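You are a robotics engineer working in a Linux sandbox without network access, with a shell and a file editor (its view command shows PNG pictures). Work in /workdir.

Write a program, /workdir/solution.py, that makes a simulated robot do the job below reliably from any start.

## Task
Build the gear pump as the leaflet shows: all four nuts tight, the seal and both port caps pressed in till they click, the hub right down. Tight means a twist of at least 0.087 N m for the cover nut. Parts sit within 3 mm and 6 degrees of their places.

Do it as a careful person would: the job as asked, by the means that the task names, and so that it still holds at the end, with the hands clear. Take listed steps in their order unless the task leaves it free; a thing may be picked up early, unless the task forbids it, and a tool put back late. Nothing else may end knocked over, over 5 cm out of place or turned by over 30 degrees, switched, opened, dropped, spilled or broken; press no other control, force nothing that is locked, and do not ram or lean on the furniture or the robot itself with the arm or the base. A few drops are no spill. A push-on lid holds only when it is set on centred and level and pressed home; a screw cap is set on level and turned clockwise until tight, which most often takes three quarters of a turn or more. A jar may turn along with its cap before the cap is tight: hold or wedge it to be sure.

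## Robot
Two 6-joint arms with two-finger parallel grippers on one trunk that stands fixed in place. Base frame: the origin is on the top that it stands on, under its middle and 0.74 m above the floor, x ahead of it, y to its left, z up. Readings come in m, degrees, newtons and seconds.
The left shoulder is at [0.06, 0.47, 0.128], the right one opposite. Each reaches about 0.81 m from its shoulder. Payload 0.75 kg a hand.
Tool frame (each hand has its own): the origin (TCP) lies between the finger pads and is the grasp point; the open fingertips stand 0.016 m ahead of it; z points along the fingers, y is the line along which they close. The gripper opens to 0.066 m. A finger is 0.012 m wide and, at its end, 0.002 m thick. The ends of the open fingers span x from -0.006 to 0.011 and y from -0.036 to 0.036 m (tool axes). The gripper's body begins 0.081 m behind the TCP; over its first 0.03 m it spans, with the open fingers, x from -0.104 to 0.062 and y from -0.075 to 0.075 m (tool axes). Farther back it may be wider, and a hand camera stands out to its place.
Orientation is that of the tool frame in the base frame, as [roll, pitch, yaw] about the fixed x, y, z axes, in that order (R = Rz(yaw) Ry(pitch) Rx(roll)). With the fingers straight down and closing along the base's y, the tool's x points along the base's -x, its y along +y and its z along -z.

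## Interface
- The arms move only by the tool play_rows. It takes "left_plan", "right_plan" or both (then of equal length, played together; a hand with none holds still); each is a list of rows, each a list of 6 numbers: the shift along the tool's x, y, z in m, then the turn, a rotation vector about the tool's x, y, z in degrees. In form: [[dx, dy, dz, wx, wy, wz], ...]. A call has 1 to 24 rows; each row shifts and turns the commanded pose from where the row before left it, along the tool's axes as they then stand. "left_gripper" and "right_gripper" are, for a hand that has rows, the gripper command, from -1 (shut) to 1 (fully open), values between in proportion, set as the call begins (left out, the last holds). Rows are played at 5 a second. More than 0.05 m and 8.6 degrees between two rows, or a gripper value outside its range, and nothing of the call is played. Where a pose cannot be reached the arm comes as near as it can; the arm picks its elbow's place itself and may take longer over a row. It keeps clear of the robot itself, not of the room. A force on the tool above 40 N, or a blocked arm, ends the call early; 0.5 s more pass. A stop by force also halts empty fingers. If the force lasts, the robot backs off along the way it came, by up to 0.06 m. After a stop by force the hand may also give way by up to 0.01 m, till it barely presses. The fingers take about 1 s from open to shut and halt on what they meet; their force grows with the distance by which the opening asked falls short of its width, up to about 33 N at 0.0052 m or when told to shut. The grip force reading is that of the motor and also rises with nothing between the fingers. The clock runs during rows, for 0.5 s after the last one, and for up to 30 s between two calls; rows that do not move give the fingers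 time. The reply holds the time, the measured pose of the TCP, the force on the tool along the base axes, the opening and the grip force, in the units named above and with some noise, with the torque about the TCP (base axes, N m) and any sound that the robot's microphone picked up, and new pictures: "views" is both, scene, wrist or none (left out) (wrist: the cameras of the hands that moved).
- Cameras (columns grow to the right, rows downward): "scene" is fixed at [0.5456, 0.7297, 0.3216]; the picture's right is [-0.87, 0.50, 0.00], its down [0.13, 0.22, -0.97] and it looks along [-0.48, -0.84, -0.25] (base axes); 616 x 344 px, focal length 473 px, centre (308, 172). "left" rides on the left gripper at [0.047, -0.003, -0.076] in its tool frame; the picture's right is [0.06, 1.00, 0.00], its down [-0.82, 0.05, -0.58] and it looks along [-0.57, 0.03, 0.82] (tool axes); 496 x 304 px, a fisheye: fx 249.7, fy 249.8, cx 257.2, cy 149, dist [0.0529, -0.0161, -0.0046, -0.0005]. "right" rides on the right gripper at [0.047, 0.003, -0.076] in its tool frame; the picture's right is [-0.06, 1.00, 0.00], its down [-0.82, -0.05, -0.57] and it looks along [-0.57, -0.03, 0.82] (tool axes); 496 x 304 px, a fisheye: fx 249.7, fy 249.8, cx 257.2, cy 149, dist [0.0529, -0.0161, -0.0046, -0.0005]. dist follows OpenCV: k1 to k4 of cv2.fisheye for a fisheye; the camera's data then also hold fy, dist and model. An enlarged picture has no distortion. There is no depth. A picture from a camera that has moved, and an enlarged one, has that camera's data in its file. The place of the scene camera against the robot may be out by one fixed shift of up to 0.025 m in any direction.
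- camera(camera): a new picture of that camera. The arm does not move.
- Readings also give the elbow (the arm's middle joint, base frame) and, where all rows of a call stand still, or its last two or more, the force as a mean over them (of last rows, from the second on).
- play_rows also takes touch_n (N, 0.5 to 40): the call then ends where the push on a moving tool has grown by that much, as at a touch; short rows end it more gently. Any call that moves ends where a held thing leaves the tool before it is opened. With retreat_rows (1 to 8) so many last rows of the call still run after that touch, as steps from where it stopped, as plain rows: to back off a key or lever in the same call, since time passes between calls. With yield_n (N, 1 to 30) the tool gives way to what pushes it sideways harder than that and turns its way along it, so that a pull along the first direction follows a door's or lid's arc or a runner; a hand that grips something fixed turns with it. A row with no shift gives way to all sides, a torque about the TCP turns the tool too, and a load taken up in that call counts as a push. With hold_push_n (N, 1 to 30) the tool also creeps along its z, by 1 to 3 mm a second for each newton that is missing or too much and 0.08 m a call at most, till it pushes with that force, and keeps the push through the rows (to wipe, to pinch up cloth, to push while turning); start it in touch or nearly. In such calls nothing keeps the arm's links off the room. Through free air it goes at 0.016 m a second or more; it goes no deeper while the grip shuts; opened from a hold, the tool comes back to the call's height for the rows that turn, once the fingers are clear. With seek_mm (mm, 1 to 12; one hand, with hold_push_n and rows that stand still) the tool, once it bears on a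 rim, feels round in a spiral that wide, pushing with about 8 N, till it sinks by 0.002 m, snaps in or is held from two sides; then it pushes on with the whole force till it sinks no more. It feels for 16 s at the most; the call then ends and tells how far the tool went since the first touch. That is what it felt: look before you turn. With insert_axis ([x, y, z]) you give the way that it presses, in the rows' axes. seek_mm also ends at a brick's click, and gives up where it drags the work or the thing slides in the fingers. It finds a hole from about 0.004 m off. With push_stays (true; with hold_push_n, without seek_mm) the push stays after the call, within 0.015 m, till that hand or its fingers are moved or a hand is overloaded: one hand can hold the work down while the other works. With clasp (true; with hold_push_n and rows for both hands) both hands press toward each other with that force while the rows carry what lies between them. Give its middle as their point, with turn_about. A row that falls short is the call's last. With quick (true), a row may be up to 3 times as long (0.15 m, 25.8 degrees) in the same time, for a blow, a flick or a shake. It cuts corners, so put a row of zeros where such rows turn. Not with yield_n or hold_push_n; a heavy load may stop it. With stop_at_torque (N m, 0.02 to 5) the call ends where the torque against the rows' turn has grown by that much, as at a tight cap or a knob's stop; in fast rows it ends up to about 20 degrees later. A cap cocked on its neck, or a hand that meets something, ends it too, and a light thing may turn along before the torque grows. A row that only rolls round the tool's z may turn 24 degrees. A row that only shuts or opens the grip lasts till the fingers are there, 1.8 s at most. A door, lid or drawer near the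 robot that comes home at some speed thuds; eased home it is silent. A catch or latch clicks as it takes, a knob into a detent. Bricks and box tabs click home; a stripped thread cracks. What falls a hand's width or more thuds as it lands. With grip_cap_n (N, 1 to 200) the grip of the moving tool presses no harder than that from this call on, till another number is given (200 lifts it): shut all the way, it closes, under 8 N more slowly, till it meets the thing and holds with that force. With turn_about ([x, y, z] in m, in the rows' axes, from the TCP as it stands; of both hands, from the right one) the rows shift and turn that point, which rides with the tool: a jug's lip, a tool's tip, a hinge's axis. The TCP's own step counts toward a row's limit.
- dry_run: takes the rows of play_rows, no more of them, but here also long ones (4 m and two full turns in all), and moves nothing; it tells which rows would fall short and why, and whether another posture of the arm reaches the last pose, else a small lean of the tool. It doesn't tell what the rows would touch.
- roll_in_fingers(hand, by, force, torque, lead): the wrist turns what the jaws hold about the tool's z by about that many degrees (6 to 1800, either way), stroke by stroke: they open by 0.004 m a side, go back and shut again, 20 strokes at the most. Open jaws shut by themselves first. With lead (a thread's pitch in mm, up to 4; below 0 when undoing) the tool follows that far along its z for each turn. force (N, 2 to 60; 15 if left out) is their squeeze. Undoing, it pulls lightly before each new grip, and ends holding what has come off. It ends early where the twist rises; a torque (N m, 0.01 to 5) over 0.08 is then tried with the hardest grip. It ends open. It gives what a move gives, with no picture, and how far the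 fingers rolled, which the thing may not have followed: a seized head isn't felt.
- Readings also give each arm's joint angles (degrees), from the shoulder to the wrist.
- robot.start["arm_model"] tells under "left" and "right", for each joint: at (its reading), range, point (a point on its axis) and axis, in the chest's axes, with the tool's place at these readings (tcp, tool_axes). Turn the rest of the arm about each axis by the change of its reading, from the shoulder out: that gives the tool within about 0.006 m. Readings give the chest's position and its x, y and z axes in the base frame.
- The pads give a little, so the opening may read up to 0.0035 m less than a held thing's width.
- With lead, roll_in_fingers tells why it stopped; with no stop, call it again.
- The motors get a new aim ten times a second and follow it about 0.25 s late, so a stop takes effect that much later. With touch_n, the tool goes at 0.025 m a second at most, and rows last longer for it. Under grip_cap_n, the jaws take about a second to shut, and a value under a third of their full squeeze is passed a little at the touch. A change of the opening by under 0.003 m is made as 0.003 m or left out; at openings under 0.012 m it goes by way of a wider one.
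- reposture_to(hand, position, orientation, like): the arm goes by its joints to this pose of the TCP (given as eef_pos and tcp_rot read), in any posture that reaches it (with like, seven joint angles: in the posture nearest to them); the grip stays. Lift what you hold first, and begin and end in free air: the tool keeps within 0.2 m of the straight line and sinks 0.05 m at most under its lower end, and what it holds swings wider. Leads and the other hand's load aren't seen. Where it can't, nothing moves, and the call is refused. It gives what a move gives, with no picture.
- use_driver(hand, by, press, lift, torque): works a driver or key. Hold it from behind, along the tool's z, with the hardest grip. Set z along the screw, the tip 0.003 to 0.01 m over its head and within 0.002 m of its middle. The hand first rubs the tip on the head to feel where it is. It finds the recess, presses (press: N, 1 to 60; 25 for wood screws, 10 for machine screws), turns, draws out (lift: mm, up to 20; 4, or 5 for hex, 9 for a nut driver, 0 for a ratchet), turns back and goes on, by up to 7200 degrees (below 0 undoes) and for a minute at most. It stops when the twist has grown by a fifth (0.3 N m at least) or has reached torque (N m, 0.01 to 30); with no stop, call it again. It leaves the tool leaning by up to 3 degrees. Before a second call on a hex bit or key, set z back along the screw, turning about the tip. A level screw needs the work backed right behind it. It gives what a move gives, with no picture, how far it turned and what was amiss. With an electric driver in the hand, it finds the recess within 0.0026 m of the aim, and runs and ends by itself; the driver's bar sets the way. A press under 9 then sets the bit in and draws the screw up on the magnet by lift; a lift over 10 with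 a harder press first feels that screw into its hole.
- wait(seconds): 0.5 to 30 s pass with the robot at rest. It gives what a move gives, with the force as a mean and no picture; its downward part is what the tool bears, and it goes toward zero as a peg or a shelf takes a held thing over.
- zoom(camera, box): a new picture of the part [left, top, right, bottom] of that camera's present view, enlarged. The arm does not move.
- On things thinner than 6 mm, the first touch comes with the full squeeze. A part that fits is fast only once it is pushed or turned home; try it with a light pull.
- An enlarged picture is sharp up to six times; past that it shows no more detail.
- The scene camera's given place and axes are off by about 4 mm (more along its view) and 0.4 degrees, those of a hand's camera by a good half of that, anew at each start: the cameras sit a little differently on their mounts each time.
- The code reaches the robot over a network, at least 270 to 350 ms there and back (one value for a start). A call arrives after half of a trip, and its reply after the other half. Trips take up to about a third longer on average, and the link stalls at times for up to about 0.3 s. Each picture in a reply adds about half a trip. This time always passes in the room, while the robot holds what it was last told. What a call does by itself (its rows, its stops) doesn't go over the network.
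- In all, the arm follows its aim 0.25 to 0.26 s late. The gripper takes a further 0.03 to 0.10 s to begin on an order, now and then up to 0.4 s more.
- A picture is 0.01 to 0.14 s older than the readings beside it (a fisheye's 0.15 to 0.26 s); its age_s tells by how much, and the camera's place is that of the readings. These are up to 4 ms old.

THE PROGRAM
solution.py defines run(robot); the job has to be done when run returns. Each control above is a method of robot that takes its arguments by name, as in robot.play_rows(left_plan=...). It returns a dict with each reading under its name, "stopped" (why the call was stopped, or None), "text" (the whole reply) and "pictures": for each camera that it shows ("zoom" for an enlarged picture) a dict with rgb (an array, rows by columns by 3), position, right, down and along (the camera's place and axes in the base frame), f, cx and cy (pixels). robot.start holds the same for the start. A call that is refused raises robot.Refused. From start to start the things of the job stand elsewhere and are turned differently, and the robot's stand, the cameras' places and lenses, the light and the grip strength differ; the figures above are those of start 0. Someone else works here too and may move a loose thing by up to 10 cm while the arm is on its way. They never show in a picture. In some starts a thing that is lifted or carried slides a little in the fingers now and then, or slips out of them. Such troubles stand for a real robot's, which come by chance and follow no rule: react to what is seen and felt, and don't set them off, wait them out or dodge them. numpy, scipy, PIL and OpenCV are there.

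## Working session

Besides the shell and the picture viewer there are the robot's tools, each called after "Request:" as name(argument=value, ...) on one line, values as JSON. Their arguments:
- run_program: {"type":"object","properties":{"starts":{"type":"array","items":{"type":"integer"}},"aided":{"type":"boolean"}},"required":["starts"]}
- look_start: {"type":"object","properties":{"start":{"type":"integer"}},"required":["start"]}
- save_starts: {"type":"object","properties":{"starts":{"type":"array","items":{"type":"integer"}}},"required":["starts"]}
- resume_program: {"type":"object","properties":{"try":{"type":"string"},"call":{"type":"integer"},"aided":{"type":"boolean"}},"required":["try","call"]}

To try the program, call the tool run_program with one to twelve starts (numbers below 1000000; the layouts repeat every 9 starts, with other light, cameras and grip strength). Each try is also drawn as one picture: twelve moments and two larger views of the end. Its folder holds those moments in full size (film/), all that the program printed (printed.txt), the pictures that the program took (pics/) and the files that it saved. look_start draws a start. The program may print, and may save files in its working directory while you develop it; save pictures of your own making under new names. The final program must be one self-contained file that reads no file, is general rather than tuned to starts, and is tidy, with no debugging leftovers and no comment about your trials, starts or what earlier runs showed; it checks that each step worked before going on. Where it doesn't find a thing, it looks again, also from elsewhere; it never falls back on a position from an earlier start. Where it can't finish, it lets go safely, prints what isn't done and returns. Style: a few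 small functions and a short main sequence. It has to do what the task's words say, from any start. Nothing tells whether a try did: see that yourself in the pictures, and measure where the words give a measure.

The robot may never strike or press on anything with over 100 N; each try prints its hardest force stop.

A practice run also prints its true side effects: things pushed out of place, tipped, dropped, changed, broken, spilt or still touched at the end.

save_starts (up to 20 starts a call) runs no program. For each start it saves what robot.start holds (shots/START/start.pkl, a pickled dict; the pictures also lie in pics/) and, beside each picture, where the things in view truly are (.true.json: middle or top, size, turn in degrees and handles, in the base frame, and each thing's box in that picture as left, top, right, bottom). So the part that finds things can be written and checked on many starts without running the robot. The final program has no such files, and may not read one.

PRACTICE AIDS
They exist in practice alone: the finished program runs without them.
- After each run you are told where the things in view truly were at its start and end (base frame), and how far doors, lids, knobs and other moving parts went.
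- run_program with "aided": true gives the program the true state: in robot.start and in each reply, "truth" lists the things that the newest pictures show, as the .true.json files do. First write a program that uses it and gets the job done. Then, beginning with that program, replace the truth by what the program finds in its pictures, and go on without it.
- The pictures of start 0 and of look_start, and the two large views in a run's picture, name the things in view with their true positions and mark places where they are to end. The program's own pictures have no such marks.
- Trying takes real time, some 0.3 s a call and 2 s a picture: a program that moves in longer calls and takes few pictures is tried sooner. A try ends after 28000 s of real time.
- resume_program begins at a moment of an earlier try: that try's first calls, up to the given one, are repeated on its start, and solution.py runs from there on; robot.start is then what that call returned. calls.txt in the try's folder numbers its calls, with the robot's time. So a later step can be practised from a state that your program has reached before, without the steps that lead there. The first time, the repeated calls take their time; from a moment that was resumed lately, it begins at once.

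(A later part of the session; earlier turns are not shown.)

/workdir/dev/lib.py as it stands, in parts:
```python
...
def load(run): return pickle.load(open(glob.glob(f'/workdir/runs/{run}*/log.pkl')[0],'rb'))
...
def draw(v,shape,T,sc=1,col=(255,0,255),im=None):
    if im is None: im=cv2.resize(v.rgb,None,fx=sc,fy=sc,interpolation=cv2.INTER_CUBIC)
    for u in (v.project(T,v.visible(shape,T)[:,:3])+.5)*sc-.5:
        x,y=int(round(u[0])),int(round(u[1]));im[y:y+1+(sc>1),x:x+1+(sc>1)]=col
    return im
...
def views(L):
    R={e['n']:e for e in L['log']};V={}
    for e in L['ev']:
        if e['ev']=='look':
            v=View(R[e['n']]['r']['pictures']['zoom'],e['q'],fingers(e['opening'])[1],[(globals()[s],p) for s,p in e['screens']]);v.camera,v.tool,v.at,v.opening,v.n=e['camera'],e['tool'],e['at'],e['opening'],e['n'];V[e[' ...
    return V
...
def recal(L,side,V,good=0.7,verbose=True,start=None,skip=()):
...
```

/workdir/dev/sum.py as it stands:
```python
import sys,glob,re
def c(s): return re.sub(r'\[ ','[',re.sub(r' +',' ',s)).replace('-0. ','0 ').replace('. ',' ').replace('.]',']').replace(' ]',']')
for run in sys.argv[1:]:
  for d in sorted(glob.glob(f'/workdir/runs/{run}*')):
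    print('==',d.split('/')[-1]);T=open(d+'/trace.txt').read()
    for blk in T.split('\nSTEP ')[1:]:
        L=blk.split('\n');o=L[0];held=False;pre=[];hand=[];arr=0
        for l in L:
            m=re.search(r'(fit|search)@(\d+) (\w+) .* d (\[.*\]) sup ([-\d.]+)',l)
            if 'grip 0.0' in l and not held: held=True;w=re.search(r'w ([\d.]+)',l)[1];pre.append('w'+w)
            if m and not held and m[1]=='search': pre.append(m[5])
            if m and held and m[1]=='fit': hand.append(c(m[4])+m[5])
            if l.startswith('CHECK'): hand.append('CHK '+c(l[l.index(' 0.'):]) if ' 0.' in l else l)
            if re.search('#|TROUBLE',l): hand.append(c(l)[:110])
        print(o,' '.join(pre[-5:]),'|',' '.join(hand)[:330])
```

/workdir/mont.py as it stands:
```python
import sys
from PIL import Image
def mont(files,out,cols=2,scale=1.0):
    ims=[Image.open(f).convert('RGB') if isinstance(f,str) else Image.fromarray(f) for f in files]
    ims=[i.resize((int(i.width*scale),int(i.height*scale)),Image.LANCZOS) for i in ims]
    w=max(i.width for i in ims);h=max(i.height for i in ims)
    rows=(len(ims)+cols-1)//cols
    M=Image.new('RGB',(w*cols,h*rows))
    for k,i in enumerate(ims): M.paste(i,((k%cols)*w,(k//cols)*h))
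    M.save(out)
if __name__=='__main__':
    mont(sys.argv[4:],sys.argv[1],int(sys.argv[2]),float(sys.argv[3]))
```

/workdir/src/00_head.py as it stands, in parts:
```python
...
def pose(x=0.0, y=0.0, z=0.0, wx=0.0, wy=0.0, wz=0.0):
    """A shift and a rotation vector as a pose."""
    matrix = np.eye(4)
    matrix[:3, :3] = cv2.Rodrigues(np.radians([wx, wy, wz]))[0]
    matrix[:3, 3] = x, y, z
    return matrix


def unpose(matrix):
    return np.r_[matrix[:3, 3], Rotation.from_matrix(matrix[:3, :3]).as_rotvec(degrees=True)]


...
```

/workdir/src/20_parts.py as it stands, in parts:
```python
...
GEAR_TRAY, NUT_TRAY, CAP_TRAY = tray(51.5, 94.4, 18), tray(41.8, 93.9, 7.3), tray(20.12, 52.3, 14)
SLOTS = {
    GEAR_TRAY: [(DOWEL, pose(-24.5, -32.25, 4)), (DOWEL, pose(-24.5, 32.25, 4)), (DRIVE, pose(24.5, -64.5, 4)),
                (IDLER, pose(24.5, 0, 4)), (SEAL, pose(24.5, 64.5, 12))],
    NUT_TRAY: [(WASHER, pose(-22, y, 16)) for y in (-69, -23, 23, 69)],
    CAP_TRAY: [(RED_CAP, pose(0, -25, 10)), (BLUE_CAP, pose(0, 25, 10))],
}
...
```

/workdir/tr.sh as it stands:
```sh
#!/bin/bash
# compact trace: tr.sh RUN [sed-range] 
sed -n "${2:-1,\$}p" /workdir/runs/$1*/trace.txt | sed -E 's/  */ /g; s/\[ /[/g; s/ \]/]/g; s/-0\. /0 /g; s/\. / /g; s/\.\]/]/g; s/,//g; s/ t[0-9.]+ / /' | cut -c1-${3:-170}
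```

```bash
cd /workdir; n=$(grep -n "^STEP 17" runs/021_start4/trace.txt | cut -d: -f1); ./tr.sh 021_start4 $n,$((n+75)) 200
```

```text
STEP 17 blue cap t 1833.7
 833 r mv [251.9 33.6 52] err [-0.9 0.1 -1.8] [-0.2 0.3 -0.2] F [0.3 0.8 2.3] w 66.0 
 834 look f948
 search@834 BLUE_CAP [252.1 33.7 11.9 -1.5] d [0.2 0.1 0.1 0 0 -0] sup 0.71
 835 r mv [252.2 36.7 44.1] err [0 -0.7 -2.9] [-0.3 0.3 -0.7] F [-3.5 -7.1 -0.2] w 30.1 
 839 r ARR [252.2 36.7 30.1] err [1.3 -0.2 0.6] [0.1 0 0.1] F [0.6 0.9 2.3] w 30.1 
 840 look f1290
 search@840 BLUE_CAP [252.4 33.5 12 -1.5] d [0.4 -0.2 0.2 0 0 -0] sup 0.63
 841 r mv [252.5 36.5 20] err [-0.2 0.9 1] [0.2 0 0.2] F [1.0 1.2 1.4] w 30.1 
 842 grip 0.0 -> w 16.4 f 31.0 [252.3 36.9 20]
 843 r mv [252.5 36.5 45] err [-1 0.2 -3.2] [-0.1 0 0] F [0.8 -0.3 -3.7] w 16.4 
 844 r mv [136.2 26.4 100.6] err [1.8 -2.4 1.7] [0.4 -0.1 0] F [0.7 0.4 1.9] w 16.4 
 845 look f992
 fit@845 BLUE_CAP [138 20.8 94.4 -0.5] d [0.1 0.1 0 0.2 0 0] sup 0.38
 search@845 BLUE_CAP [137.9 20.2 95.8 -0.2] d [0 -0.5 1.5 0.6 0.1 0.3] sup 0.48
 848 r ARR [136.1 26.3 87.6] err [0 -0.5 -0.3] [0.3 0.2 0.5] F [0.6 2.1 2.4] w 16.4 
 849 r mv [136.1 26.3 85.1] err [-0.6 -0.4 1.2] [0.3 0 -0] F [-0.1 -3.3 3.0] w 16.4 
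 850 r mv [136.1 26.3 85.8] err [-0.7 -0.1 -3.8] [-0.1 -0.1 -0] F [-0.5 -3.6 5.0] w 16.4 {'push': 6}
 press 6 1.39
 # 851 play_rows heard: snap
 851 r mv [136.1 26.3 81.5] err [-0.6 0.6 -0.8] [0.2 -0.2 0.1] F [0.2 6.4 15.8] w 16.4 {'push': 12}
 press 12 0.07
 852 r mv [136.1 26.3 80.1] err [-0.5 0.6 0.4] [0.3 -0.6 0.3] F [0.4 3.6 20.4] w 16.4 {'push': 18}
 press 18 -0.06
 853 r mv [136.1 26.3 80] err [-0.3 0.6 0.4] [0.3 -1 0.6] F [0.1 4.4 24.7] w 16.4 {'push': 24}
 press 24 -0.19
 854 r mv [136.1 26.3 79.9] err [-0.5 0.2 -0.6] [0.2 -0.9 0.5] F [-0.1 4.4 28.0] w 16.7 {'push': 30}
 press 30 -1.29
 855 r mv [136.1 26.3 78.8] err [-0.5 0.1 0.1] [0.3 -0.8 0.5] F [0.2 4.6 27.0] w 16.7 {'push': 30}
 press 30 -1.73
 856 r mv [136.1 26.3 78.8] err [-0.8 0.1 0] [0.3 -0.3 0.2] F [1.0 1.1 4.6] w 16.4 
 857 grip 25.6 -> w 25.7 f 0.9 [134.4 25.4 78.5]
 858 r mv [136.1 26.3 115.3] err [-3.3 -1.6 -3.6] [-0.3 0.3 0.1] F [0.8 -0.1 -3.5] w 25.4 
 859 r mv [136.1 13.1 115] err [1.1 -1.3 -2] [0.1 0.2 -0.1] F [1.6 9.8 0.9] w 65.4 
 860 look f1151
 search@860 BLUE_CAP [135.1 23.1 73.8 -0.5] d [-1.1 0.1 -0.8 0 0 -0] sup 0.59
CHECK blue cap 0.59 [-1.08 0.06 1.19 0.04 -0.01 -0]
SNAP 860
STEP 18 seal t 1903.5
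 861 r mv [73.8 -150 51.5] err [0.5 -2.6 -3.1] [0.3 0.3 0.6] F [-0.3 1.1 2.4] w 65.4 
 862 look f893
 search@862 SEAL [72.9 -148.5 11.7 -1.6] d [-0.9 1.5 0.7 0.1 0 -0.1] sup 0.96
 863 r mv [73 -145.5 44.2] err [0.4 -4.3 -4.5] [0.2 0.3 0.4] F [0.0 -4.5 0.7] w 33.5 
 867 r ARR [73 -145.5 30.2] err [1.1 0.2 -1.1] [0.1 -0.3 0.2] F [0.6 0.6 1.7] w 33.5 
 868 look f1143
 search@868 SEAL [73.1 -149.2 11.8 -1.6] d [0.1 -0.7 0.1 0 0 -0] sup 0.96
 869 r mv [73.1 -146.2 21.8] err [0.1 0.1 -0.9] [0 -0.2 0.2] F [0.6 1.0 2.1] w 33.5 
 870 grip 0.0 -> w 15.5 f 31.3 [71.8 -146.3 19.9]
 871 grip 34.0 -> w 33.5 f 0.0 [71.9 -148.1 18.9]
 872 r mv [73.1 -146.2 30.3] err [-1 -1.5 -2.2] [-0.3 -0.1 0.1] F [0.0 0.3 -4.2] w 33.5 
 873 r mv [140 -330 220] err [2.8 -3.7 -9] [-0.3 -0.1 -1.2] F [0.9 3.6 1.9] w 65.4 
 874 look f387
 search@874 SEAL [69.3 -136.7 0 -0] d [0.4 -0.4 0 0 0 -0] sup 0.87
 875 r mv [69.3 -136.7 40.6] err [0.4 -0.1 -0.3] [0.3 0 -0.5] F [0.5 0.4 3.7] w 65.4 
 876 look f897
 search@876 SEAL [72.9 -146.7 0 -0] d [3.6 -10 0 0 0 -0] sup 0.4
 877 r mv [72.9 -143.7 32.6] err [0.2 0.3 -0.5] [0 0 0.2] F [0.5 3.6 -1.0] w 33.5 
 879 r ARR [72.9 -143.7 18.6] err [-0.2 -0.1 0.3] [-0.1 -0.1 0.1] F [1.3 1.0 1.8] w 33.5 
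 880 look f1155
 search@880 SEAL [72.8 -149.8 -0.1 -0] d [-0.1 -3.1 -0.1 0 0 0] sup 0.45
 881 r mv [72.8 -146.8 9.9] err [-0.2 2.3 6.3] [0.5 -0.2 0.2] F [0.8 -1.4 19.2] w 33.5 
 882 r mv [72.8 -146.8 18.5] err [-1.3 0.2 -0.7] [0 0.1 0.1] F [-0.6 1.8 -3.0] w 33.5 
 search@874 SEAL [91 -300.1 0 -0] d [1 -3.8 0 0 0 -0] sup 0.32
 search@874 SEAL [71.1 -141.6 0 -0] d [-0.6 5.2 0 0 0 -0] sup 0.46
 883 r mv [71.1 -141.6 40.6] err [0.8 -2.1 0] [0.1 -0.1 -0.2] F [0.8 0.8 2.0] w 65.4 
 884 look f908
 search@884 SEAL [72.9 -150.1 0 -0] d [1.8 -8.5 0 0 0 -0] sup 0.46
 885 r mv [72.9 -147.1 32.6] err [1.6 -0.7 -1.1] [-0.3 0.1 0.1] F [-0.6 2.2 2.0] w 33.5 
 886 r ARR [72.9 -147.1 18.6] err [0.4 -0.5 -0.5] [0 0.1 -0.2] F [0.4 -1.6 0.2] w 33.5 
 887 look f1156
 search@887 SEAL [73.1 -149.4 -0.2 -0] d [0.2 0.8 -0.3 0 0 0] sup 0.41
 888 r mv [73.1 -146.4 9.8] err [-0.3 -1.6 6.3] [-0.2 0 -0.3] F [-0.9 -9.0 23.7] w 33.5 
 889 r mv [73.1 -146.4 18.3] err [-0.7 -1.1 -1.1] [-0.1 0.1 -0.1] F [-1.1 -2.1 -1.9] w 33.5 
 890 r mv [140 -170 220] err [3.2 -5.8 -5.9] [-0.7 0.1 -0.8] F [-0.3 0.4 -2.9] w 65.4 
 891 look f383
 search@891 SEAL [68.4 -145.5 0.1 -0] d [0 0.2 0.1 0 0 -0] sup 0.93
```

```bash
cd /workdir; python3 dev/sum.py 021 | cut -c1-260
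```

```text
== 021_start0
0 dowel t 113.1 0.64 0.62 w6.4 | [0 -0.3 -0.1 0.1 0.1 0]0.57 CHK  0.61 [-0.45 -0.23 1.53 -0.04 -0.01 0]
1 dowel t 171.9 0.61 0.6 w6.4 | [0 -0.5 -0.2 0.1 0 0]0.54 [-0.1 0.2 -0.1 -0.2 0.1 0]0.52 [0 0 -0.1 -0.2 0 0]0.54 [0.1 0 -0.1 -0.3 -0.2 0.1]0.54 [0 -0.2 -0.1 -0.2 -0.1 0]0.54 [0 -0.1 -0.1 -0.3 0.1 -0.1]0.52 [0.1 -0.1 -0.1 -0.3 -0.1 0.1]0.56 [-0.1 -0.2 -0.1 -0.3
== 021_start4
0 dowel t 117.7 0.57 0.65 w6.5 | [0.2 0.1 0 -0.1 0 0.1]0.52 CHK  0.47 [-0.39 0.15 0.22 -0.04 -0.01 0]
1 dowel t 174.5 0.59 0.62 w6.5 | [0.2 -0.3 -0.1 -0.1 -0.1 0.1]0.52 CHK  0.51 [-0.37 -0.28 0.09 -0.04 -0.05 0]
2 wear plate t 224.1 0.95 0.96 0.95 w55.8 | [0.1 0 0 0.2 -0.1 0.2]0.88 CHK  0.82 [-0.75 1.11 0.04 0.06 -0.02 0.02]
3 gear case t 292.1 0.67 0.96 0.98 0.97 w55.8 | [0.1 0 -0.1 0.2 0 0.1]0.91 CHK  0.82 [-0.52 0.91 0.23 0.12 -0.07 0.21]
4 drive gear t 370.0 0.74 0.78 w10.9 | [0.2 0.6 0 0.6 -0.1 0.3]0.54 CHK  0.72 [-0.59 -0.24 1.64 -0.04 -0.06 -0.55]
5 idler gear t 434.1 0.7 0.65 w10.9 | [0.4 -0.9 -0.3 -0.1 -0.1 1.5]0.62 CHK  0.75 [-1.4 0.45 1.12 -0.14 -0.16 0.22]
6 wear plate t 486.2 0.96 0.95 0.95 w55.8 | [-0.1 0.3 -2.3 0.1 0 0.1]0.84 [0 -0.1 -0.3 -0.4 0.1 0]0.85 CHK  0.77 [0.48 -0.62 0.35 -0.28 0.08 -0.12]
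7 front cover t 579.9 0.3 0.98 0.97 0.97 w55.8 | [0 0.1 0.2 -0.2 0.1 -0.1]0.93 CHK  0.84 [-0.63 -0.07 0.37 0.03 0 0.22]
8 washer t 659.2 0.93 0.9 w15.5 | [-0.1 0.5 0.1 -0.2 0 0]0.75 CHK  0.94 [-0.5 -0.57 -0.37 0.04 0 0]
9 washer t 703.8 0.94 0.89 w15.5 | [-0.1 0.2 0.1 -0.1 0 0.1]0.79 CHK  0.82 [-0.67 -0.89 -0.14 0.02 0 0]
10 washer t 746.7 0.9 0.9 w15.5 | [-0.1 0.2 0.2 -0.4 0 0]0.75 CHK  0.88 [-0.47 0.7 1.19 -0.11 -0.01 0]
11 washer t 790.3 0.93 0.89 w15.5 | [0 0.2 0.1 -0.1 0 0]0.78 CHK  0.86 [-1.2 0.95 3.5 -0.02 -0.01 0]
12 nut t 838.4 0.97 0.97 0.95 w9.3 | [-0.1 0 0.1 -0.1 0.2 0.1]0.71 [0 0 0.2 -0.1 0.2 0.2]0.71 CHK  0.7 [0.76 0.37 1.48 -0.01 0 -14.11]
13 nut t 1059.4 0.93 0.96 0.94 w9.0 | [0.1 0.1 0 0 0.1 -0.3]0.73 CHK  0.67 [0.11 0.94 1.28 -0.02 0.01 -13.37]
14 nut t 1260.6 0.32 0.68 0.5 0.36 w4.3 | [-0.1 0.1 0 0 0 -0.4]0.7 CHK  0.6 [0.06 0.49 -0.48 -0.01 -0.01 -12.04]
15 nut t 1497.1 0.68 0.5 0.38 w0.0 | [-0.1 0 0 0 0 -0.3]0.74 CHK  0.55 [-0.65 -0.46 -0.23 0.01 0.01 -8.4]
16 red cap t 1750.0 0.72 0.56 w14.6 | [-0.1 -0.3 0 0.1 0 0]0.44  # 823 play_rows heard: snap CHK  0.68 [-0.73 -0.99 2.32 0.01 -0.03 0]
17 blue cap t 1833.7 0.71 0.63 w16.4 | [0.1 0.1 0 0.2 0 0]0.38  # 851 play_rows heard: snap CHK  0.59 [-1.08 0.06 1.19 0.04 -0.01 0]
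18 seal t 1903.5 0.96 0.96 w15.5 |  # 901 play_rows right hand out of reach, approached as far as the arm can: row 11 (row 11: the arm is stretch  # 923 play_rows right hand out of reach, approached as far as the arm can: row 2 (row 2: joint 5 at its end (
== 021_start5
0 dowel t 113.7 0.55 0.58 w6.5 | [0.1 -0.4 -0.1 0 0 0]0.5 CHK  0.55 [0.03 0.16 0.04 -0.04 -0.02 0]
1 dowel t 169.3 0.55 0.56 w6.5 | [0.2 -0.4 -0.1 0 -0.1 0]0.51 CHK  0.52 [0.25 0.47 -0.27 -0.01 -0.05 0]
2 wear plate t 223.4 0.97 0.97 0.96 w55.8 | [0 0.1 0 0.2 0 0.3]0.9 CHK  0.81 [0.01 0.73 -0.29 0.06 -0.01 -0.37]
3 gear case t 289.4 0.68 0.98 0.99 0.99 w55.8 | [0 -0.1 0 0.2 0 0.3]0.95 CHK  0.85 [-0.03 -0.31 0.03 0.16 -0.06 0.03]
4 drive gear t 360.4 0.78 0.78 w11.0 | [0.1 0.6 -0.1 0.5 0 0.2]0.6 CHK  0.75 [-0.34 -0.9 1.1 0.11 0.01 0.19]
5 idler gear t 418.9 0.7 0.69 w11.0 | [-0.1 -0.6 -0.1 -0.3 0.2 0.3]0.69 [0 -0.1 0 -0.1 0.1 -0.3]0.66 [0 -0.1 0 -0.2 0 0]0.69 [-0.1 -0.5 0 -0.7 0.2 -0.5]0.67 [-0.1 -0.1 0.2 -0.3 0.1 -0.2]0.3 [0 0 -0.1 -0.1 0 0.2]0.68 [0 -0.1 0 -0.1 0 0]0.6 CHK  0.81 [-0.16 -0.3
6 wear plate t 555.0 0.95 0.97 0.96 w55.8 | [0 -0.1 0.1 0.3 0 0.2]0.86 CHK  0.81 [-0.3 -0.59 0.34 0.18 -0.08 0.39]
7 front cover t 616.7 0.24 0.96 0.94 0.94 w55.9 | [0 0.3 0.4 -0.1 0.1 0]0.88 CHK  0.82 [-1.32 -0.82 0.11 -0.15 -0.02 0.02]
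8 washer t 692.9 0.89 0.89 w15.4 | [-0.1 0.2 0.2 -0.3 0 0]0.69 CHK  0.87 [-0.73 -0.17 1.84 -0.11 -0.02 0]
9 washer t 732.9 0.92 0.9 w15.5 | [0 0.2 0.1 -0.2 0 0]0.71 CHK  0.83 [-0.72 -0.96 0.02 0.03 0.01 0]
10 washer t 771.6 0.93 0.88 w15.5 | [-0.1 0.1 0.2 -0.4 0 0]0.66 CHK  0.81 [-0.12 0.85 1.85 -0.04 0 0]
11 washer t 813.2 0.94 0.86 w15.5 | [0 0 0 0 0 0]0.61 CHK  0.88 [-1.17 0.68 3.79 0.02 -0.01 0]
12 nut t 859.8 0.97 0.96 0.94 w9.0 | [0 -0.1 0.2 -0.2 0.3 1.2]0.68 CHK  0.6 [0.71 0.58 1.49 -0.02 0 -12.75]
13 nut t 1040.1 0.97 0.84 0.62 w0.0 | [-0.1 -0.2 0.2 -0.3 0 -0.5]0.68 CHK  0.88 [-1.09 0.96 1.83 -0.02 -0.05 -15.35]
14 nut t 1267.5 0.98 0.78 |  # 589 play_rows stops so far: 1, the hardest at 41 N | stopped in row 9 (left hand): the force on the tool pa  # 590 reposture_to stops so far: 1, the hardest at 41 N
== 021_start8
0 dowel t 114.9 0.63 0.58 w6.5 | [0.1 -0.6 -0.1 0 0 0]0.5 CHK  0.54 [-0.32 -0.34 1.58 -0.13 -0.01 0]
1 dowel t 176.7 0.58 0.59 w6.5 | [0.1 -0.5 -0.1 0 0 0]0.58 CHK  0.55 [-0.35 -0.88 1.68 0.02 -0.03 0]
2 wear plate t 221.9 0.98 0.97 0.97 w55.8 | [0.1 0.4 -0.1 0.2 -0.1 -0.1]0.91 CHK  0.85 [-0.71 -0.23 -0.33 0.04 -0.06 -0.23]
3 gear case t 283.2 0.23 0.99 0.99 0.98 w55.8 | [-0.1 0.2 0 -0.1 -0.1 0]0.94 CHK  0.89 [0.53 0.5 0.14 -0.11 0.04 0.13]
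4 drive gear t 365.0 0.82 0.85 w11.1 | [0 -0.1 -0.1 0.3 0.1 -5.8]0.63 CHK  0.77 [-0.79 -0.53 0.87 0.02 -0.02 -0.72]
5 idler gear t 426.8 0.76 0.78 w10.9 | [0.1 -0.3 0.1 -0.3 0 0.2]0.7 CHK  0.76 [-0.83 -0.13 1.36 -0.17 -0.04 -0.42]
6 wear plate t 487.7 0.95 0.97 0.97 w55.8 | [0.1 0 0 0.2 0 0.1]0.9 CHK  0.81 [-0.71 -0.33 0.19 0.33 -0.02 0.19]
7 front cover t 554.3 0.24 0.96 0.95 0.94 w55.9 | [0 0.1 -0.1 -0.1 0.1 -0.1]0.89 [0 0 -2.7 0 0 0.2]0.89 CHK  0.86 [0.11 0.79 0.73 0 -0.08 0.15]
8 washer t 660.7 0.93 0.87 w15.5 | [-0.2 -0.2 0 0 0 0.1]0.7 [0.1 -0.3 -0.5 1.1 0 -0.1]0.74 [0 -0.1 -0.3 0.7 0 0]0.78 CHK  0.91 [-0.42 1.14 2.38 -0.06 -0.01 0]
9 washer t 726.0 0.93 0.9 w15.5 | [-0.1 0.1 -0.1 0 0 -0.1]0.77 [0.1 -0.1 -0.2 0.3 0 0]0.74 [0 0 -0.1 0.2 0 0]0.65 CHK  0.92 [0.03 0.15 1.75 -0.13 -0.03 -0.01]
10 washer t 793.8 0.92 0.88 w15.5 | [-0.1 0.1 0 0 0 0]0.73 CHK  0.87 [-0.22 -1.26 0.03 0.06 0.01 0]
11 washer t 837.4 0.88 0.87 w15.5 | [-0.1 0.2 -0.1 0 0 -0.1]0.76 [0.1 -0.2 -0.5 0.9 0 0]0.81 [0 -0.1 -0.2 0.4 0 0]0.78 CHK  0.88 [-0.25 1.23 3.04 -0.04 -0.02 0]
12 nut t 918.1 0.77 0.97 0.96 0.97 w9.0 | [-0.1 -0.4 0.2 -0.3 0 0.3]0.71 CHK  0.79 [0.27 0.94 1.4 0 -0.03 -17.45]
13 nut t 1133.8 0.92 0.96 0.95 w9.0 | [-0.1 0.1 0 0 0 -0.2]0.72 CHK  0.56 [-0.89 0.91 2.31 -0.03 -0.01 -5.75]
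14 nut t 1331.9 0.35 0.97 0.86 0.64 w0.0 | [0.4 0 0.1 -0.1 0.2 0.4]0.69 CHK  0.56 [0.09 0.7 2.25 -0.01 0.02 7.18]
15 nut t 1584.6 0.35 0.96 0.97 0.97 w9.2 | [-0.1 0.2 -0.1 0 0 0.2]0.64 CHK  0.55 [-0.07 0.35 -0.32 -0.02 -0.02 -11.61]
16 red cap t 1824.6 0.74 0.58 w14.5 | [0.1 0 0 -0.1 0 0]0.51 [0.2 -0.1 0.1 0 0.4 1.2]0.42 [-0.2 -0.6 -0.1 -0.1 0 -0.2]0.76 [-0.2 0.6 -0.2 0.1 -0.3 -1]0.17  # 890 play_rows heard: snap CHK  0.77 [-0.45 0.07 1.45 0.05 -0.02 0]
17 blue cap t 1998.9 0.75 0.66 w16.5 | [0.2 0 0.3 0.1 0 0.1]0.46  # 915 play_rows heard: snap CHK  0.7 [-0.87 -0.03 1.77 -0.01 0.02 0]
18 seal t 2053.6 0.98 0.98 w15.5 | 
```

```bash
cd /workdir; for r in 0 4 5 8; do echo == $r; grep -B60 "^STEP 0" runs/021_start$r/trace.txt | grep -A1 "cal " | grep -v "^--" | tail -0; grep "cal " runs/021_start$r/trace.txt | awk '{print}' | sed -E 's/  */ /g' | sed -n '8,9p;17,20p' | cut -c1-170; grep "push" runs/021_start$r/trace.txt | sed -E 's/  */ /g' | grep -v "'push': [123][0-9]" | cut -c1-130; done
```

```text
== 0
 cal [-0. -0.21 0.02 0.66 -1.56 -3.94] [ 0.41 1.73 1.61 0. -0.14 -0.16] 0.91 last [-2. -0.2 -0.6 -0.1 0.4 -0.5] rms 0.51
 cal [ 0. -0.35 0.36 0.65 -1.75 -3.91] [ 0.44 1.75 1.62 0.01 -0.16 -0.16] 0.16 last [-0. 0. -0.4 2.8 0.5 -0.5] rms 0.64
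 cal [ 0. 0.64 -1.51 4.05 1.13 1.55] [-1.9 0.16 -4.18 0.24 0.44 0.22] 4.01 last [-0.3 -0.1 -0.1 0. 0.3 0.7] rms 0.64
 cal [ 0. -0.03 -0.7 4.02 0.94 1.81] [-1.96 0.21 -4.18 0.28 0.48 0.23] 2.18 last [-0. 0. -0.1 0.8 0.1 0.2] rms 0.63
 cal [ 0. 0.18 -0.94 4.02 1. 1.72] [-1.94 0.19 -4.18 0.26 0.47 0.22] 1.6 last [ 0. 0. -0.3 0.2 -0. 0. ] rms 0.62
 65 t164.1 r mv [123.7 24.9 45.3] err [0.1 0.6 0.4] [ 0.1 -0.1 -0.2] F [0.5, -2.0, 9.2] w 6.4 {'push': 6}
== 4
 cal [-0. -0.02 0.73 -2.95 -0.6 2.07] [ 1.29 -1.05 2.3 0.17 -0.05 -0.1 ] 2.52 last [-0.4 -0.3 0.1 -0. -0. -0.1] rms 0.38
 cal [-0. -0.11 0.96 -2.97 -0.72 2.11] [ 1.34 -1.05 2.3 0.17 -0.07 -0.11] 2.16 last [-0. 0. -0.2 2.9 0.3 -0.5] rms 0.52
 cal [ 0. -0.22 -0.21 -3.18 1.2 -1.98] [ 0.66 1.25 0.83 0.06 -0.13 -0.02] -0.84 last [-2.7 0.3 -0.7 0.2 0.7 -0.2] rms 0.52
 cal [ 0. -0.17 -0.32 -3.2 1.26 -1.99] [ 0.64 1.25 0.83 0.06 -0.12 -0.02] -0.54 last [ 0. -0. 0.1 0.5 0.1 0.1] rms 0.51
 cal [ 0. -0.1 -0.41 -3.21 1.29 -2. ] [ 0.62 1.26 0.84 0.07 -0.11 -0.02] -1.38 last [ 0. 0. -0.5 0.2 -0.2 0. ] rms 0.53
 64 t166.5 r mv [142.1 13.8 47. ] err [-0.2 0.2 0.3] [-0.2 0. -0.2] F [-0.8, 2.0, 9.3] w 6.5 {'push': 6}
 85 t215.8 r mv [101.1 15.2 46.7] err [ 0.2 0.4 -0.1] [-0.1 -0. -0. ] F [-0.1, -1.6, 7.7] w 6.5 {'push': 6}
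 140 t361.8 r mv [121.7 14.3 38.4] err [0. 1. 0.5] [-0. 0. 0.] F [-0.5, -3.5, 5.9] w 55.8 {'push': 6}
 166 t426.6 r mv [121.4 1.8 68.2] err [-0.2 0.7 -0.2] [-0. 0.1 -0.1] F [-0.1, 1.9, 9.7] w 10.9 {'push': 6}
 252 t651.1 l mv [121.2 16.6 60.3] err [-0.6 0.1 0.6] [-0.3 0. 0.2] F [-0.1, -1.7, 10.1] w 55.8 {'push': 6}
 359 t900.6 l mv [139.7 57.3 85.8] err [-1.4 0.9 1.4] [ 0.1 -0. 0. ] F [-0.5, 0.4, 9.2] w 9.0 {'push': 3}
 468 t1110.2 l mv [103.9 -16.8 86.1] err [-0. 0.3 1.3] [-0. -0.1 0.1] F [-0.3, -3.6, 11.2] w 9.0 {'push': 3}
 595 t1361.0 l mv [102.5 57.7 87.2] err [-0.3 1.1 1.3] [ 0.1 -0. 0.1] F [1.2, 3.7, 10.4] w 9.0 {'push': 3}
 715 t1600.0 l mv [139.8 -16.5 85.1] err [-0.8 0.9 2.6] [-0.2 -0.2 -0.2] F [-0.6, 3.9, 8.5] w 9.0 {'push': 3}
 822 t1811.5 r mv [108.1 27.1 84.3] err [-0.7 0.4 -3.4] [-0. -0.3 -0.2] F [-0.9, 1.5, 4.6] w 14.6 {'push': 6}
 850 t1881.0 r mv [136.1 26.3 85.8] err [-0.7 -0.1 -3.8] [-0.1 -0.1 -0. ] F [-0.5, -3.6, 5.0] w 16.4 {'push': 6}
== 5
 cal [ 0. -0.87 0.56 2.57 0.42 1. ] [ 0.32 0.1 2.1 -0.13 0.01 -0.08] 0.78 last [-1.2 0. -1.1 0.2 0.1 -0.2] rms 0.46
 cal [-0. -0.94 0.76 2.56 0.31 1.02] [ 0.34 0.11 2.1 -0.12 0. -0.08] 0.46 last [-0. 0. -0.2 2.5 0.3 -0.4] rms 0.55
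 cal [ 0. 0.31 0.15 1.1 -0.41 -0.72] [-0.32 0.63 -0.7 -0.18 -0.01 0.01] 2.9 last [ 0.7 0.2 -0.5 -0. -0.2 -0.5] rms 0.44
 cal [ 0. 0.26 0.24 1.11 -0.46 -0.71] [-0.31 0.63 -0.71 -0.19 -0.01 0.01] 2.58 last [-0. 0. -0.1 0.3 0. 0.1] rms 0.42
 cal [ 0. 0.28 0.21 1.1 -0.45 -0.72] [-0.32 0.63 -0.7 -0.19 -0.01 0.01] 2.32 last [-0. 0. -0.1 0.4 0.1 0.1] rms 0.41
 64 t161.2 r mv [132.6 20. 46.7] err [-0.3 -0.1 -0.2] [-0. -0.2 -0.3] F [0.5, 2.5, 9.9] w 6.5 {'push': 6}
 87 t215.6 r mv [91.6 19.9 47.6] err [-0.5 0.4 0.2] [ 0.1 -0.2 0. ] F [0.5, -0.9, 8.8] w 6.5 {'push': 6}
 142 t352.0 r mv [112.2 19.3 38.6] err [-0.5 -1.2 0.5] [-0.1 -0.1 -0.1] F [0.5, 3.1, 7.9] w 55.8 {'push': 6}
 166 t411.1 r mv [112.3 7.2 69.6] err [-0.4 -0.3 -0. ] [0.1 0. 0.1] F [1.2, 3.5, 11.5] w 11.0 {'push': 6}
 276 t685.5 l mv [106.5 10.7 60.4] err [-0.4 -0.8 0.7] [-0.1 -0.1 0.1] F [1.4, 2.0, 8.9] w 55.9 {'push': 6}
 376 t905.4 l mv [124.5 51.5 87.8] err [-0.3 0. 1.1] [-0. -0. 0.1] F [0.9, -1.7, 11.1] w 9.0 {'push': 3}
 483 t1104.8 l mv [ 88.5 -21.7 87.5] err [-0.2 0.3 0.7] [-0.1 -0.1 -0.1] F [0.2, -2.2, 7.7] w 9.0 {'push': 3}
== 8
 cal [-0. 0.49 -0.41 1.59 0.34 -0.49] [-0.28 -2.16 -0.86 -0.08 0.08 0.09] 2.08 last [ 1.1 -0.9 1. -0.1 -0.1 -0.1] rms 0.77
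 cal [ 0. 0.18 0.3 1.6 -0.07 -0.44] [-0.29 -2.13 -0.86 -0.06 0.08 0.09] 1.13 last [-0. 0. -0.5 2.5 0. -0.3] rms 0.86
 cal [ 0. -0.46 0.39 2.04 -2.86 0.64] [3.25 0.53 0. 0.03 0.11 0.22] 1.38 last [ 0.2 -0. -0.3 -0.1 -0.4 0.1] rms 0.45
 cal [ 0. -0.43 0.31 2.03 -2.81 0.63] [ 3.24 0.53 -0. 0.03 0.11 0.22] 1.61 last [-0. -0. 0.1 0.2 -0. 0. ] rms 0.44
 cal [ 0. -0.38 0.25 2.02 -2.78 0.62] [3.23 0.54 0. 0.03 0.12 0.22] 0.94 last [ 0. 0. -0.4 0.2 -0.1 0.1] rms 0.45
 66 t168.8 r mv [139.6 20.2 47.1] err [-0.1 0.4 0.3] [ 0.2 -0.1 -0.2] F [0.3, -2.1, 9.3] w 6.5 {'push': 6}
 86 t214.0 r mv [98.6 19.6 47.8] err [-0. -0.2 -0.2] [ 0.1 -0.2 0.1] F [1.0, -0.2, 10.1] w 6.6 {'push': 6}
 143 t356.9 r mv [119.1 21.4 39.4] err [-0.1 -0.8 0.5] [-0. -0.1 0. ] F [0.2, 1.5, 7.9] w 55.8 {'push': 6}
 168 t419.5 r mv [119. 6.3 69.5] err [-0.4 -0.1 0.1] [ 0.1 -0. 0.1] F [1.2, 2.5, 12.3] w 11.1 {'push': 6}
 259 t652.9 l mv [109.7 9.1 62.3] err [-1.1 -0.2 0.8] [-0.1 -0. 0.2] F [0.4, -5.1, 10.2] w 55.9 {'push': 6}
 401 t984.6 l mv [126.9 49.4 87.1] err [-0.3 0.7 1.8] [ 0.2 -0.2 0.2] F [1.4, -0.9, 12.5] w 9.0 {'push': 3}
 503 t1180.8 l mv [ 90.1 -24.2 87. ] err [0.4 0.9 1.9] [-0. -0.3 0.1] F [1.6, -1.0, 13.6] w 9.0 {'push': 3}
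 632 t1438.0 l mv [90.7 49.6 86.8] err [-0.2 0.9 1.9] [0. 0.1 0.3] F [0.7, 3.5, 11.7] w 9.0 {'push': 3}
 749 t1675.2 l mv [125.9 -25.8 86.9] err [-0.2 0.9 1.5] [ 0.2 -0.1 -0.3] F [1.8, -1.0, 12.5] w 9.2 {'push': 3}
 861 t1898.3 r mv [106.2 42.6 98.5] err [-1.4 0.6 -0.9] [0.4 0.2 0.1] F [0.0, -6.1, 0.8] w 14.5 {'push': 6}
 875 t1935.6 r mv [104.5 44.3 96.9] err [-0.6 0.2 -1.6] [ 0. -0.1 -0.1] F [1.6, 8.5, 1.0] w 14.5 {'push': 6}
 890 t1976.9 r mv [104.5 32.7 84.7] err [ 0.6 1.9 -2.6] [ 0.4 0. -0.1] F [2.3, 6.8, 10.5] w 14.5 {'push': 6}
 914 t2031.7 r mv [133. 33.5 82.9] err [-0.5 -0.3 -3. ] [ 0.1 0.4 -0.4] F [1.3, 2.9, 5.3] w 16.5 {'push': 6}
```

```bash
cd /workdir/dev; cat > z1.py <<'E'
from lib import *
import re
for r in '0458':
    L=load('021_start'+r);V=views(L)
    for side in ('left','right'):
        arm=recal(L,side,V,good=0.5)
    tr={t['name']+str(i):t for i,t in enumerate(L['start']['truth'])}
    print([ (k,np.round(np.array(t['centre'])*1000,1)) for k,t in tr.items() if 'washer' in k or 'rear' in k or 'fixt' in k])
E
python3 z1.py 2>&1 | sed -E 's/array//g; s/  +/ /g' | cut -c1-330; cd ..; n=$(grep -n "^STEP 8" runs/021_start8/trace.txt | cut -d: -f1); ./tr.sh 021_start8 $n,$((n+42)) 200
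```

```text
left [ 0. -0.21 0.07 0.61 -1.62 -4.04] -0.4 [ 0.41 1.77 1.63 0.03 -0.13 -0.15] {'FIXTURE': ([118.42, 14.68, 28.31, -0.2 ]), 'NUT_TRAY': ([149.56, 240.46, 1.76, -0.19])}
right [ 0. -0.33 -0.24 4.1 0.79 0.75] 2.7 [-1.77 0.25 -4.19 0.3 0.36 0.19] {'FIXTURE': ([102.46, 19.06, 30.02, 0.85]), 'GEAR_TRAY': ([ 37.15, -208.86, -0.25, 0.93])}
[('thick washer6', ([123., 171., 18.])), ('thick washer7', ([123., 217., 18.])), ('thick washer8', ([123., 263., 18.])), ('thick washer9', ([123., 309., 18.]))]
left [ 0. -0.23 1.09 -2.94 -0.76 2.21] 2.2 [ 1.4 -1.06 2.28 0.16 -0.11 -0.11] {'FIXTURE': ([120.92, 21.44, 29.2 , 1.14]), 'NUT_TRAY': ([146.69, 247.43, 0.58, 1.2 ])}
right [-0. -1.42 0.3 -3.13 1.55 3.26] -3.5 [ 0.73 1.29 0.84 0.1 -0.11 0.01] {'FIXTURE': ([121.99, 7.12, 34.78, -7.88]), 'GEAR_TRAY': ([ 53.22, -218.34, -1.95, -6.89])}
[('thick washer5', ([123., 171., 18.])), ('thick washer6', ([123., 217., 18.])), ('thick washer7', ([123., 263., 18.])), ('thick washer8', ([123., 309., 18.]))]
left [ 0. -0.6 -0.04 2.5 0.74 0.83] -1.6 [ 0.3 0.13 2.11 -0.11 0.04 -0.06] {'FIXTURE': ([107. , 12.4 , 28.59, -0.33]), 'NUT_TRAY': ([139.6 , 238.01, 1.65, -0.37])}
right [ 0. 0.25 0.05 1.17 -0.24 -0.65] 1.5 [-0.31 0.6 -0.71 -0.2 -0. 0.01] {'FIXTURE': ([111.95, 16.96, 29.42, 0.55]), 'GEAR_TRAY': ([ 43.57, -208.83, 0.44, 0.56])}
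[('thick washer6', ([123., 171., 18.])), ('thick washer7', ([123., 217., 18.])), ('thick washer8', ([123., 263., 18.])), ('thick washer9', ([123., 309., 18.]))]
left [-0. 0.1 0.24 1.66 0.07 -0.3 ] 0.5 [-0.27 -2.16 -0.87 -0.07 0.06 0.09] {'FIXTURE': ([108.2 , 12.42, 27.91, -0.53]), 'NUT_TRAY': ([140.47, 237.86, 2. , -0.63])}
right [ 0. -0.35 0.09 1.99 -2.68 0.57] 1.0 [3.24 0.56 0. 0.04 0.11 0.21] {'FIXTURE': ([119.37, 17.28, 30.09, 0.4 ]), 'GEAR_TRAY': ([ 51.73, -208.87, -0.18, 0.4 ])}
[('thick washer6', ([123., 171., 18.])), ('thick washer7', ([123., 217., 18.])), ('thick washer8', ([123., 263., 18.])), ('thick washer9', ([123., 309., 18.]))]
STEP 8 washer t 660.7
 265 l mv [117.9 169.1 45.8] err [2.3 -1 4.1] [-0.3 -0.2 0] F [0.0 -1.5 2.3] w 63.9 
 266 look f978
 search@266 WASHER [117.6 169.6 17.8 -0.7] d [-0.3 0.5 -0.2 0 0 0] sup 0.93
 267 l mv [117.6 166.6 37.6] err [1.7 -1.1 3.9] [-0.5 -0.2 -0.1] F [1.0 -0.1 1.5] w 28.9 
 270 l ARR [117.6 166.6 23.6] err [0 -1.3 0.8] [0 -0.1 -0.1] F [1.0 -1.5 2.8] w 28.9 
 271 look f1272
 search@271 WASHER [117.8 169.7 17.2 -0.7] d [0.2 0.1 -0.6 0.1 0 0] sup 0.87
 272 l mv [117.8 166.7 16.2] err [-0.5 -0.5 1.1] [0.1 -0.1 -0.2] F [0.1 -1.5 2.4] w 28.9 
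 273 grip 0.0 -> w 15.5 f 31.4 [117.2 165.6 17.1]
 274 l mv [117.8 166.7 41.2] err [-0.6 1.2 -0.5] [0.2 0 -0.1] F [-0.4 0.4 -4.5] w 15.5 
 275 l mv [126.9 45 105.6] err [-0.5 0.5 0.5] [-0.1 0.1 -0.1] F [-0.2 -1.9 2.7] w 15.5 
 276 look f1010
 fit@276 WASHER [126.2 49.4 106.2 0.4] d [-0.2 -0.2 0 0 0 0.1] sup 0.7
 search@276 WASHER [126.2 48 103.9 0.1] d [-0.2 -1.5 -2.3 -4 0 -0.2] sup 0.76
 277 l ARR [127.1 45.1 92.6] err [0.4 -0.2 -0.1] [-0.1 0.1 -0.3] F [0.8 -0.4 2.3] w 15.5 
 278 l mv [127.1 45.1 84.4] err [-0.1 -0.2 6.4] [-0.4 0.1 -0.2] F [0.0 1.4 13.0] w 15.1 
 279 l mv [127.1 45.1 96.6] err [-0.4 0.3 -1.1] [0.1 0.1 -0.2] F [0.0 1.6 -3.5] w 15.1 
 280 look f1009
 fit@280 WASHER [126.7 49.1 95.1 0.1] d [0.1 -0.3 -0.5 1.1 0 -0.1] sup 0.74
 search@280 WASHER [126.7 48.2 93.3 0.2] d [0.1 -1.2 -2.3 0.5 0 0.1] sup 0.8
 281 l ARR [128.1 45.4 93.2] err [0.3 -0.3 0.1] [0.1 0.1 -0.2] F [1.5 -1.7 1.7] w 15.1 
 282 l mv [128.1 45.4 85] err [0.2 -1 7.1] [-0.3 0.1 -0.2] F [0.1 -0.6 13.7] w 15.1 
 283 l mv [128.1 45.4 97.2] err [-0.1 0.8 -2.8] [0.2 0.1 -0.1] F [1.5 1.0 -2.1] w 15.1 
 284 look f1018
 fit@284 WASHER [128 49.7 93.6 0.3] d [0 -0.1 -0.3 0.7 0 0] sup 0.78
 search@284 WASHER [128 49.2 92.6 0.2] d [0 -0.7 -1.3 0.4 0 0] sup 0.77
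 287 l ARR [126.3 46.6 93.6] err [0.9 0.3 0.4] [0 0.1 -0.1] F [1.6 -0.8 2.9] w 15.1 
 288 l mv [126.3 46.6 85.4] err [0.1 -0.1 -0.3] [0.1 -0.2 0.4] F [1.4 -2.6 1.7] w 15.1 
 289 l mv [126.3 46.6 79.6] err [0.3 -0.1 0.7] [0.2 -0.2 0.4] F [0.6 -1.2 2.9] w 15.1 
 290 grip 24.7 -> w 25.2 f 0.0 [125.8 46.6 79.5]
 291 l mv [126.3 46.6 115.2] err [-0.5 1.2 -2.5] [0.5 0 0.5] F [0.0 -0.1 -4.2] w 25.2 
 292 l mv [126.9 59.1 115] err [0.2 -1 -0] [0 0 0.2] F [1.0 -7.9 0.8] w 65.8 
 293 look f1212
 search@293 WASHER [126.5 50.2 78.1 0.3] d [-0.4 1.1 -5.6 -0.1 0 -0] sup 0.91
CHECK washer 0.91 [-0.42 1.14 2.38 -0.06 -0.01 -0]
SNAP 293
STEP 9 washer t 726.0
 294 l mv [118.5 215.1 45.8] err [1.3 1.3 1] [-0.1 -0.3 0.2] F [-0.6 -1.0 1.2] w 65.8 
 295 look f962
 search@295 WASHER [118.4 215.4 17.9 -0.8] d [-0.2 0.3 -0.1 0 0 0] sup 0.93
 296 l mv [118.4 212.4 37.7] err [1.4 0.6 1.5] [0 -0.3 0.3] F [0.9 -1.1 2.2] w 28.7 
 298 l ARR [118.4 212.4 23.7] err [0.3 0.7 0.8] [-0.1 0.1 0] F [1.5 -0.7 3.5] w 28.7 
```

```bash
cd /workdir/dev; cat > z2.py <<'E'
from lib import *
ims=[]
for r in '48':
    L=load('021_start'+r);V=views(L)
    e=[e for e in L['ev'] if e['ev']=='fit' and e['shape']=='NUT_TRAY'][-1];v=V[e['n']];v.camera=e['camera'];v.tool=e['tool']
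    im=cv2.resize(v.rgb,None,fx=1.5,fy=1.5,interpolation=cv2.INTER_CUBIC);draw(v,NUT_TRAY,e['place'],1.5,im=im)
    for s,p in SLOTS[NUT_TRAY]: draw(v,s,e['place']@p,1.5,(255,255,0),im);draw(v,s,e['place']@pose(wz=180)@p,1.5,(255,255,0),im)
    ims.append(im);print(unpose(e['place']),v.camera[:3,3])
mont(ims,'/tmp/a.png',2)
E
python3 z2.py
```

```text
[147.21 246.2    0.68  -1.17  -0.35   1.16] [146.33 356.82 240.22]
[141.63 235.86   4.56  -1.    -0.06  -0.78] [139.72 349.87 243.09]
```

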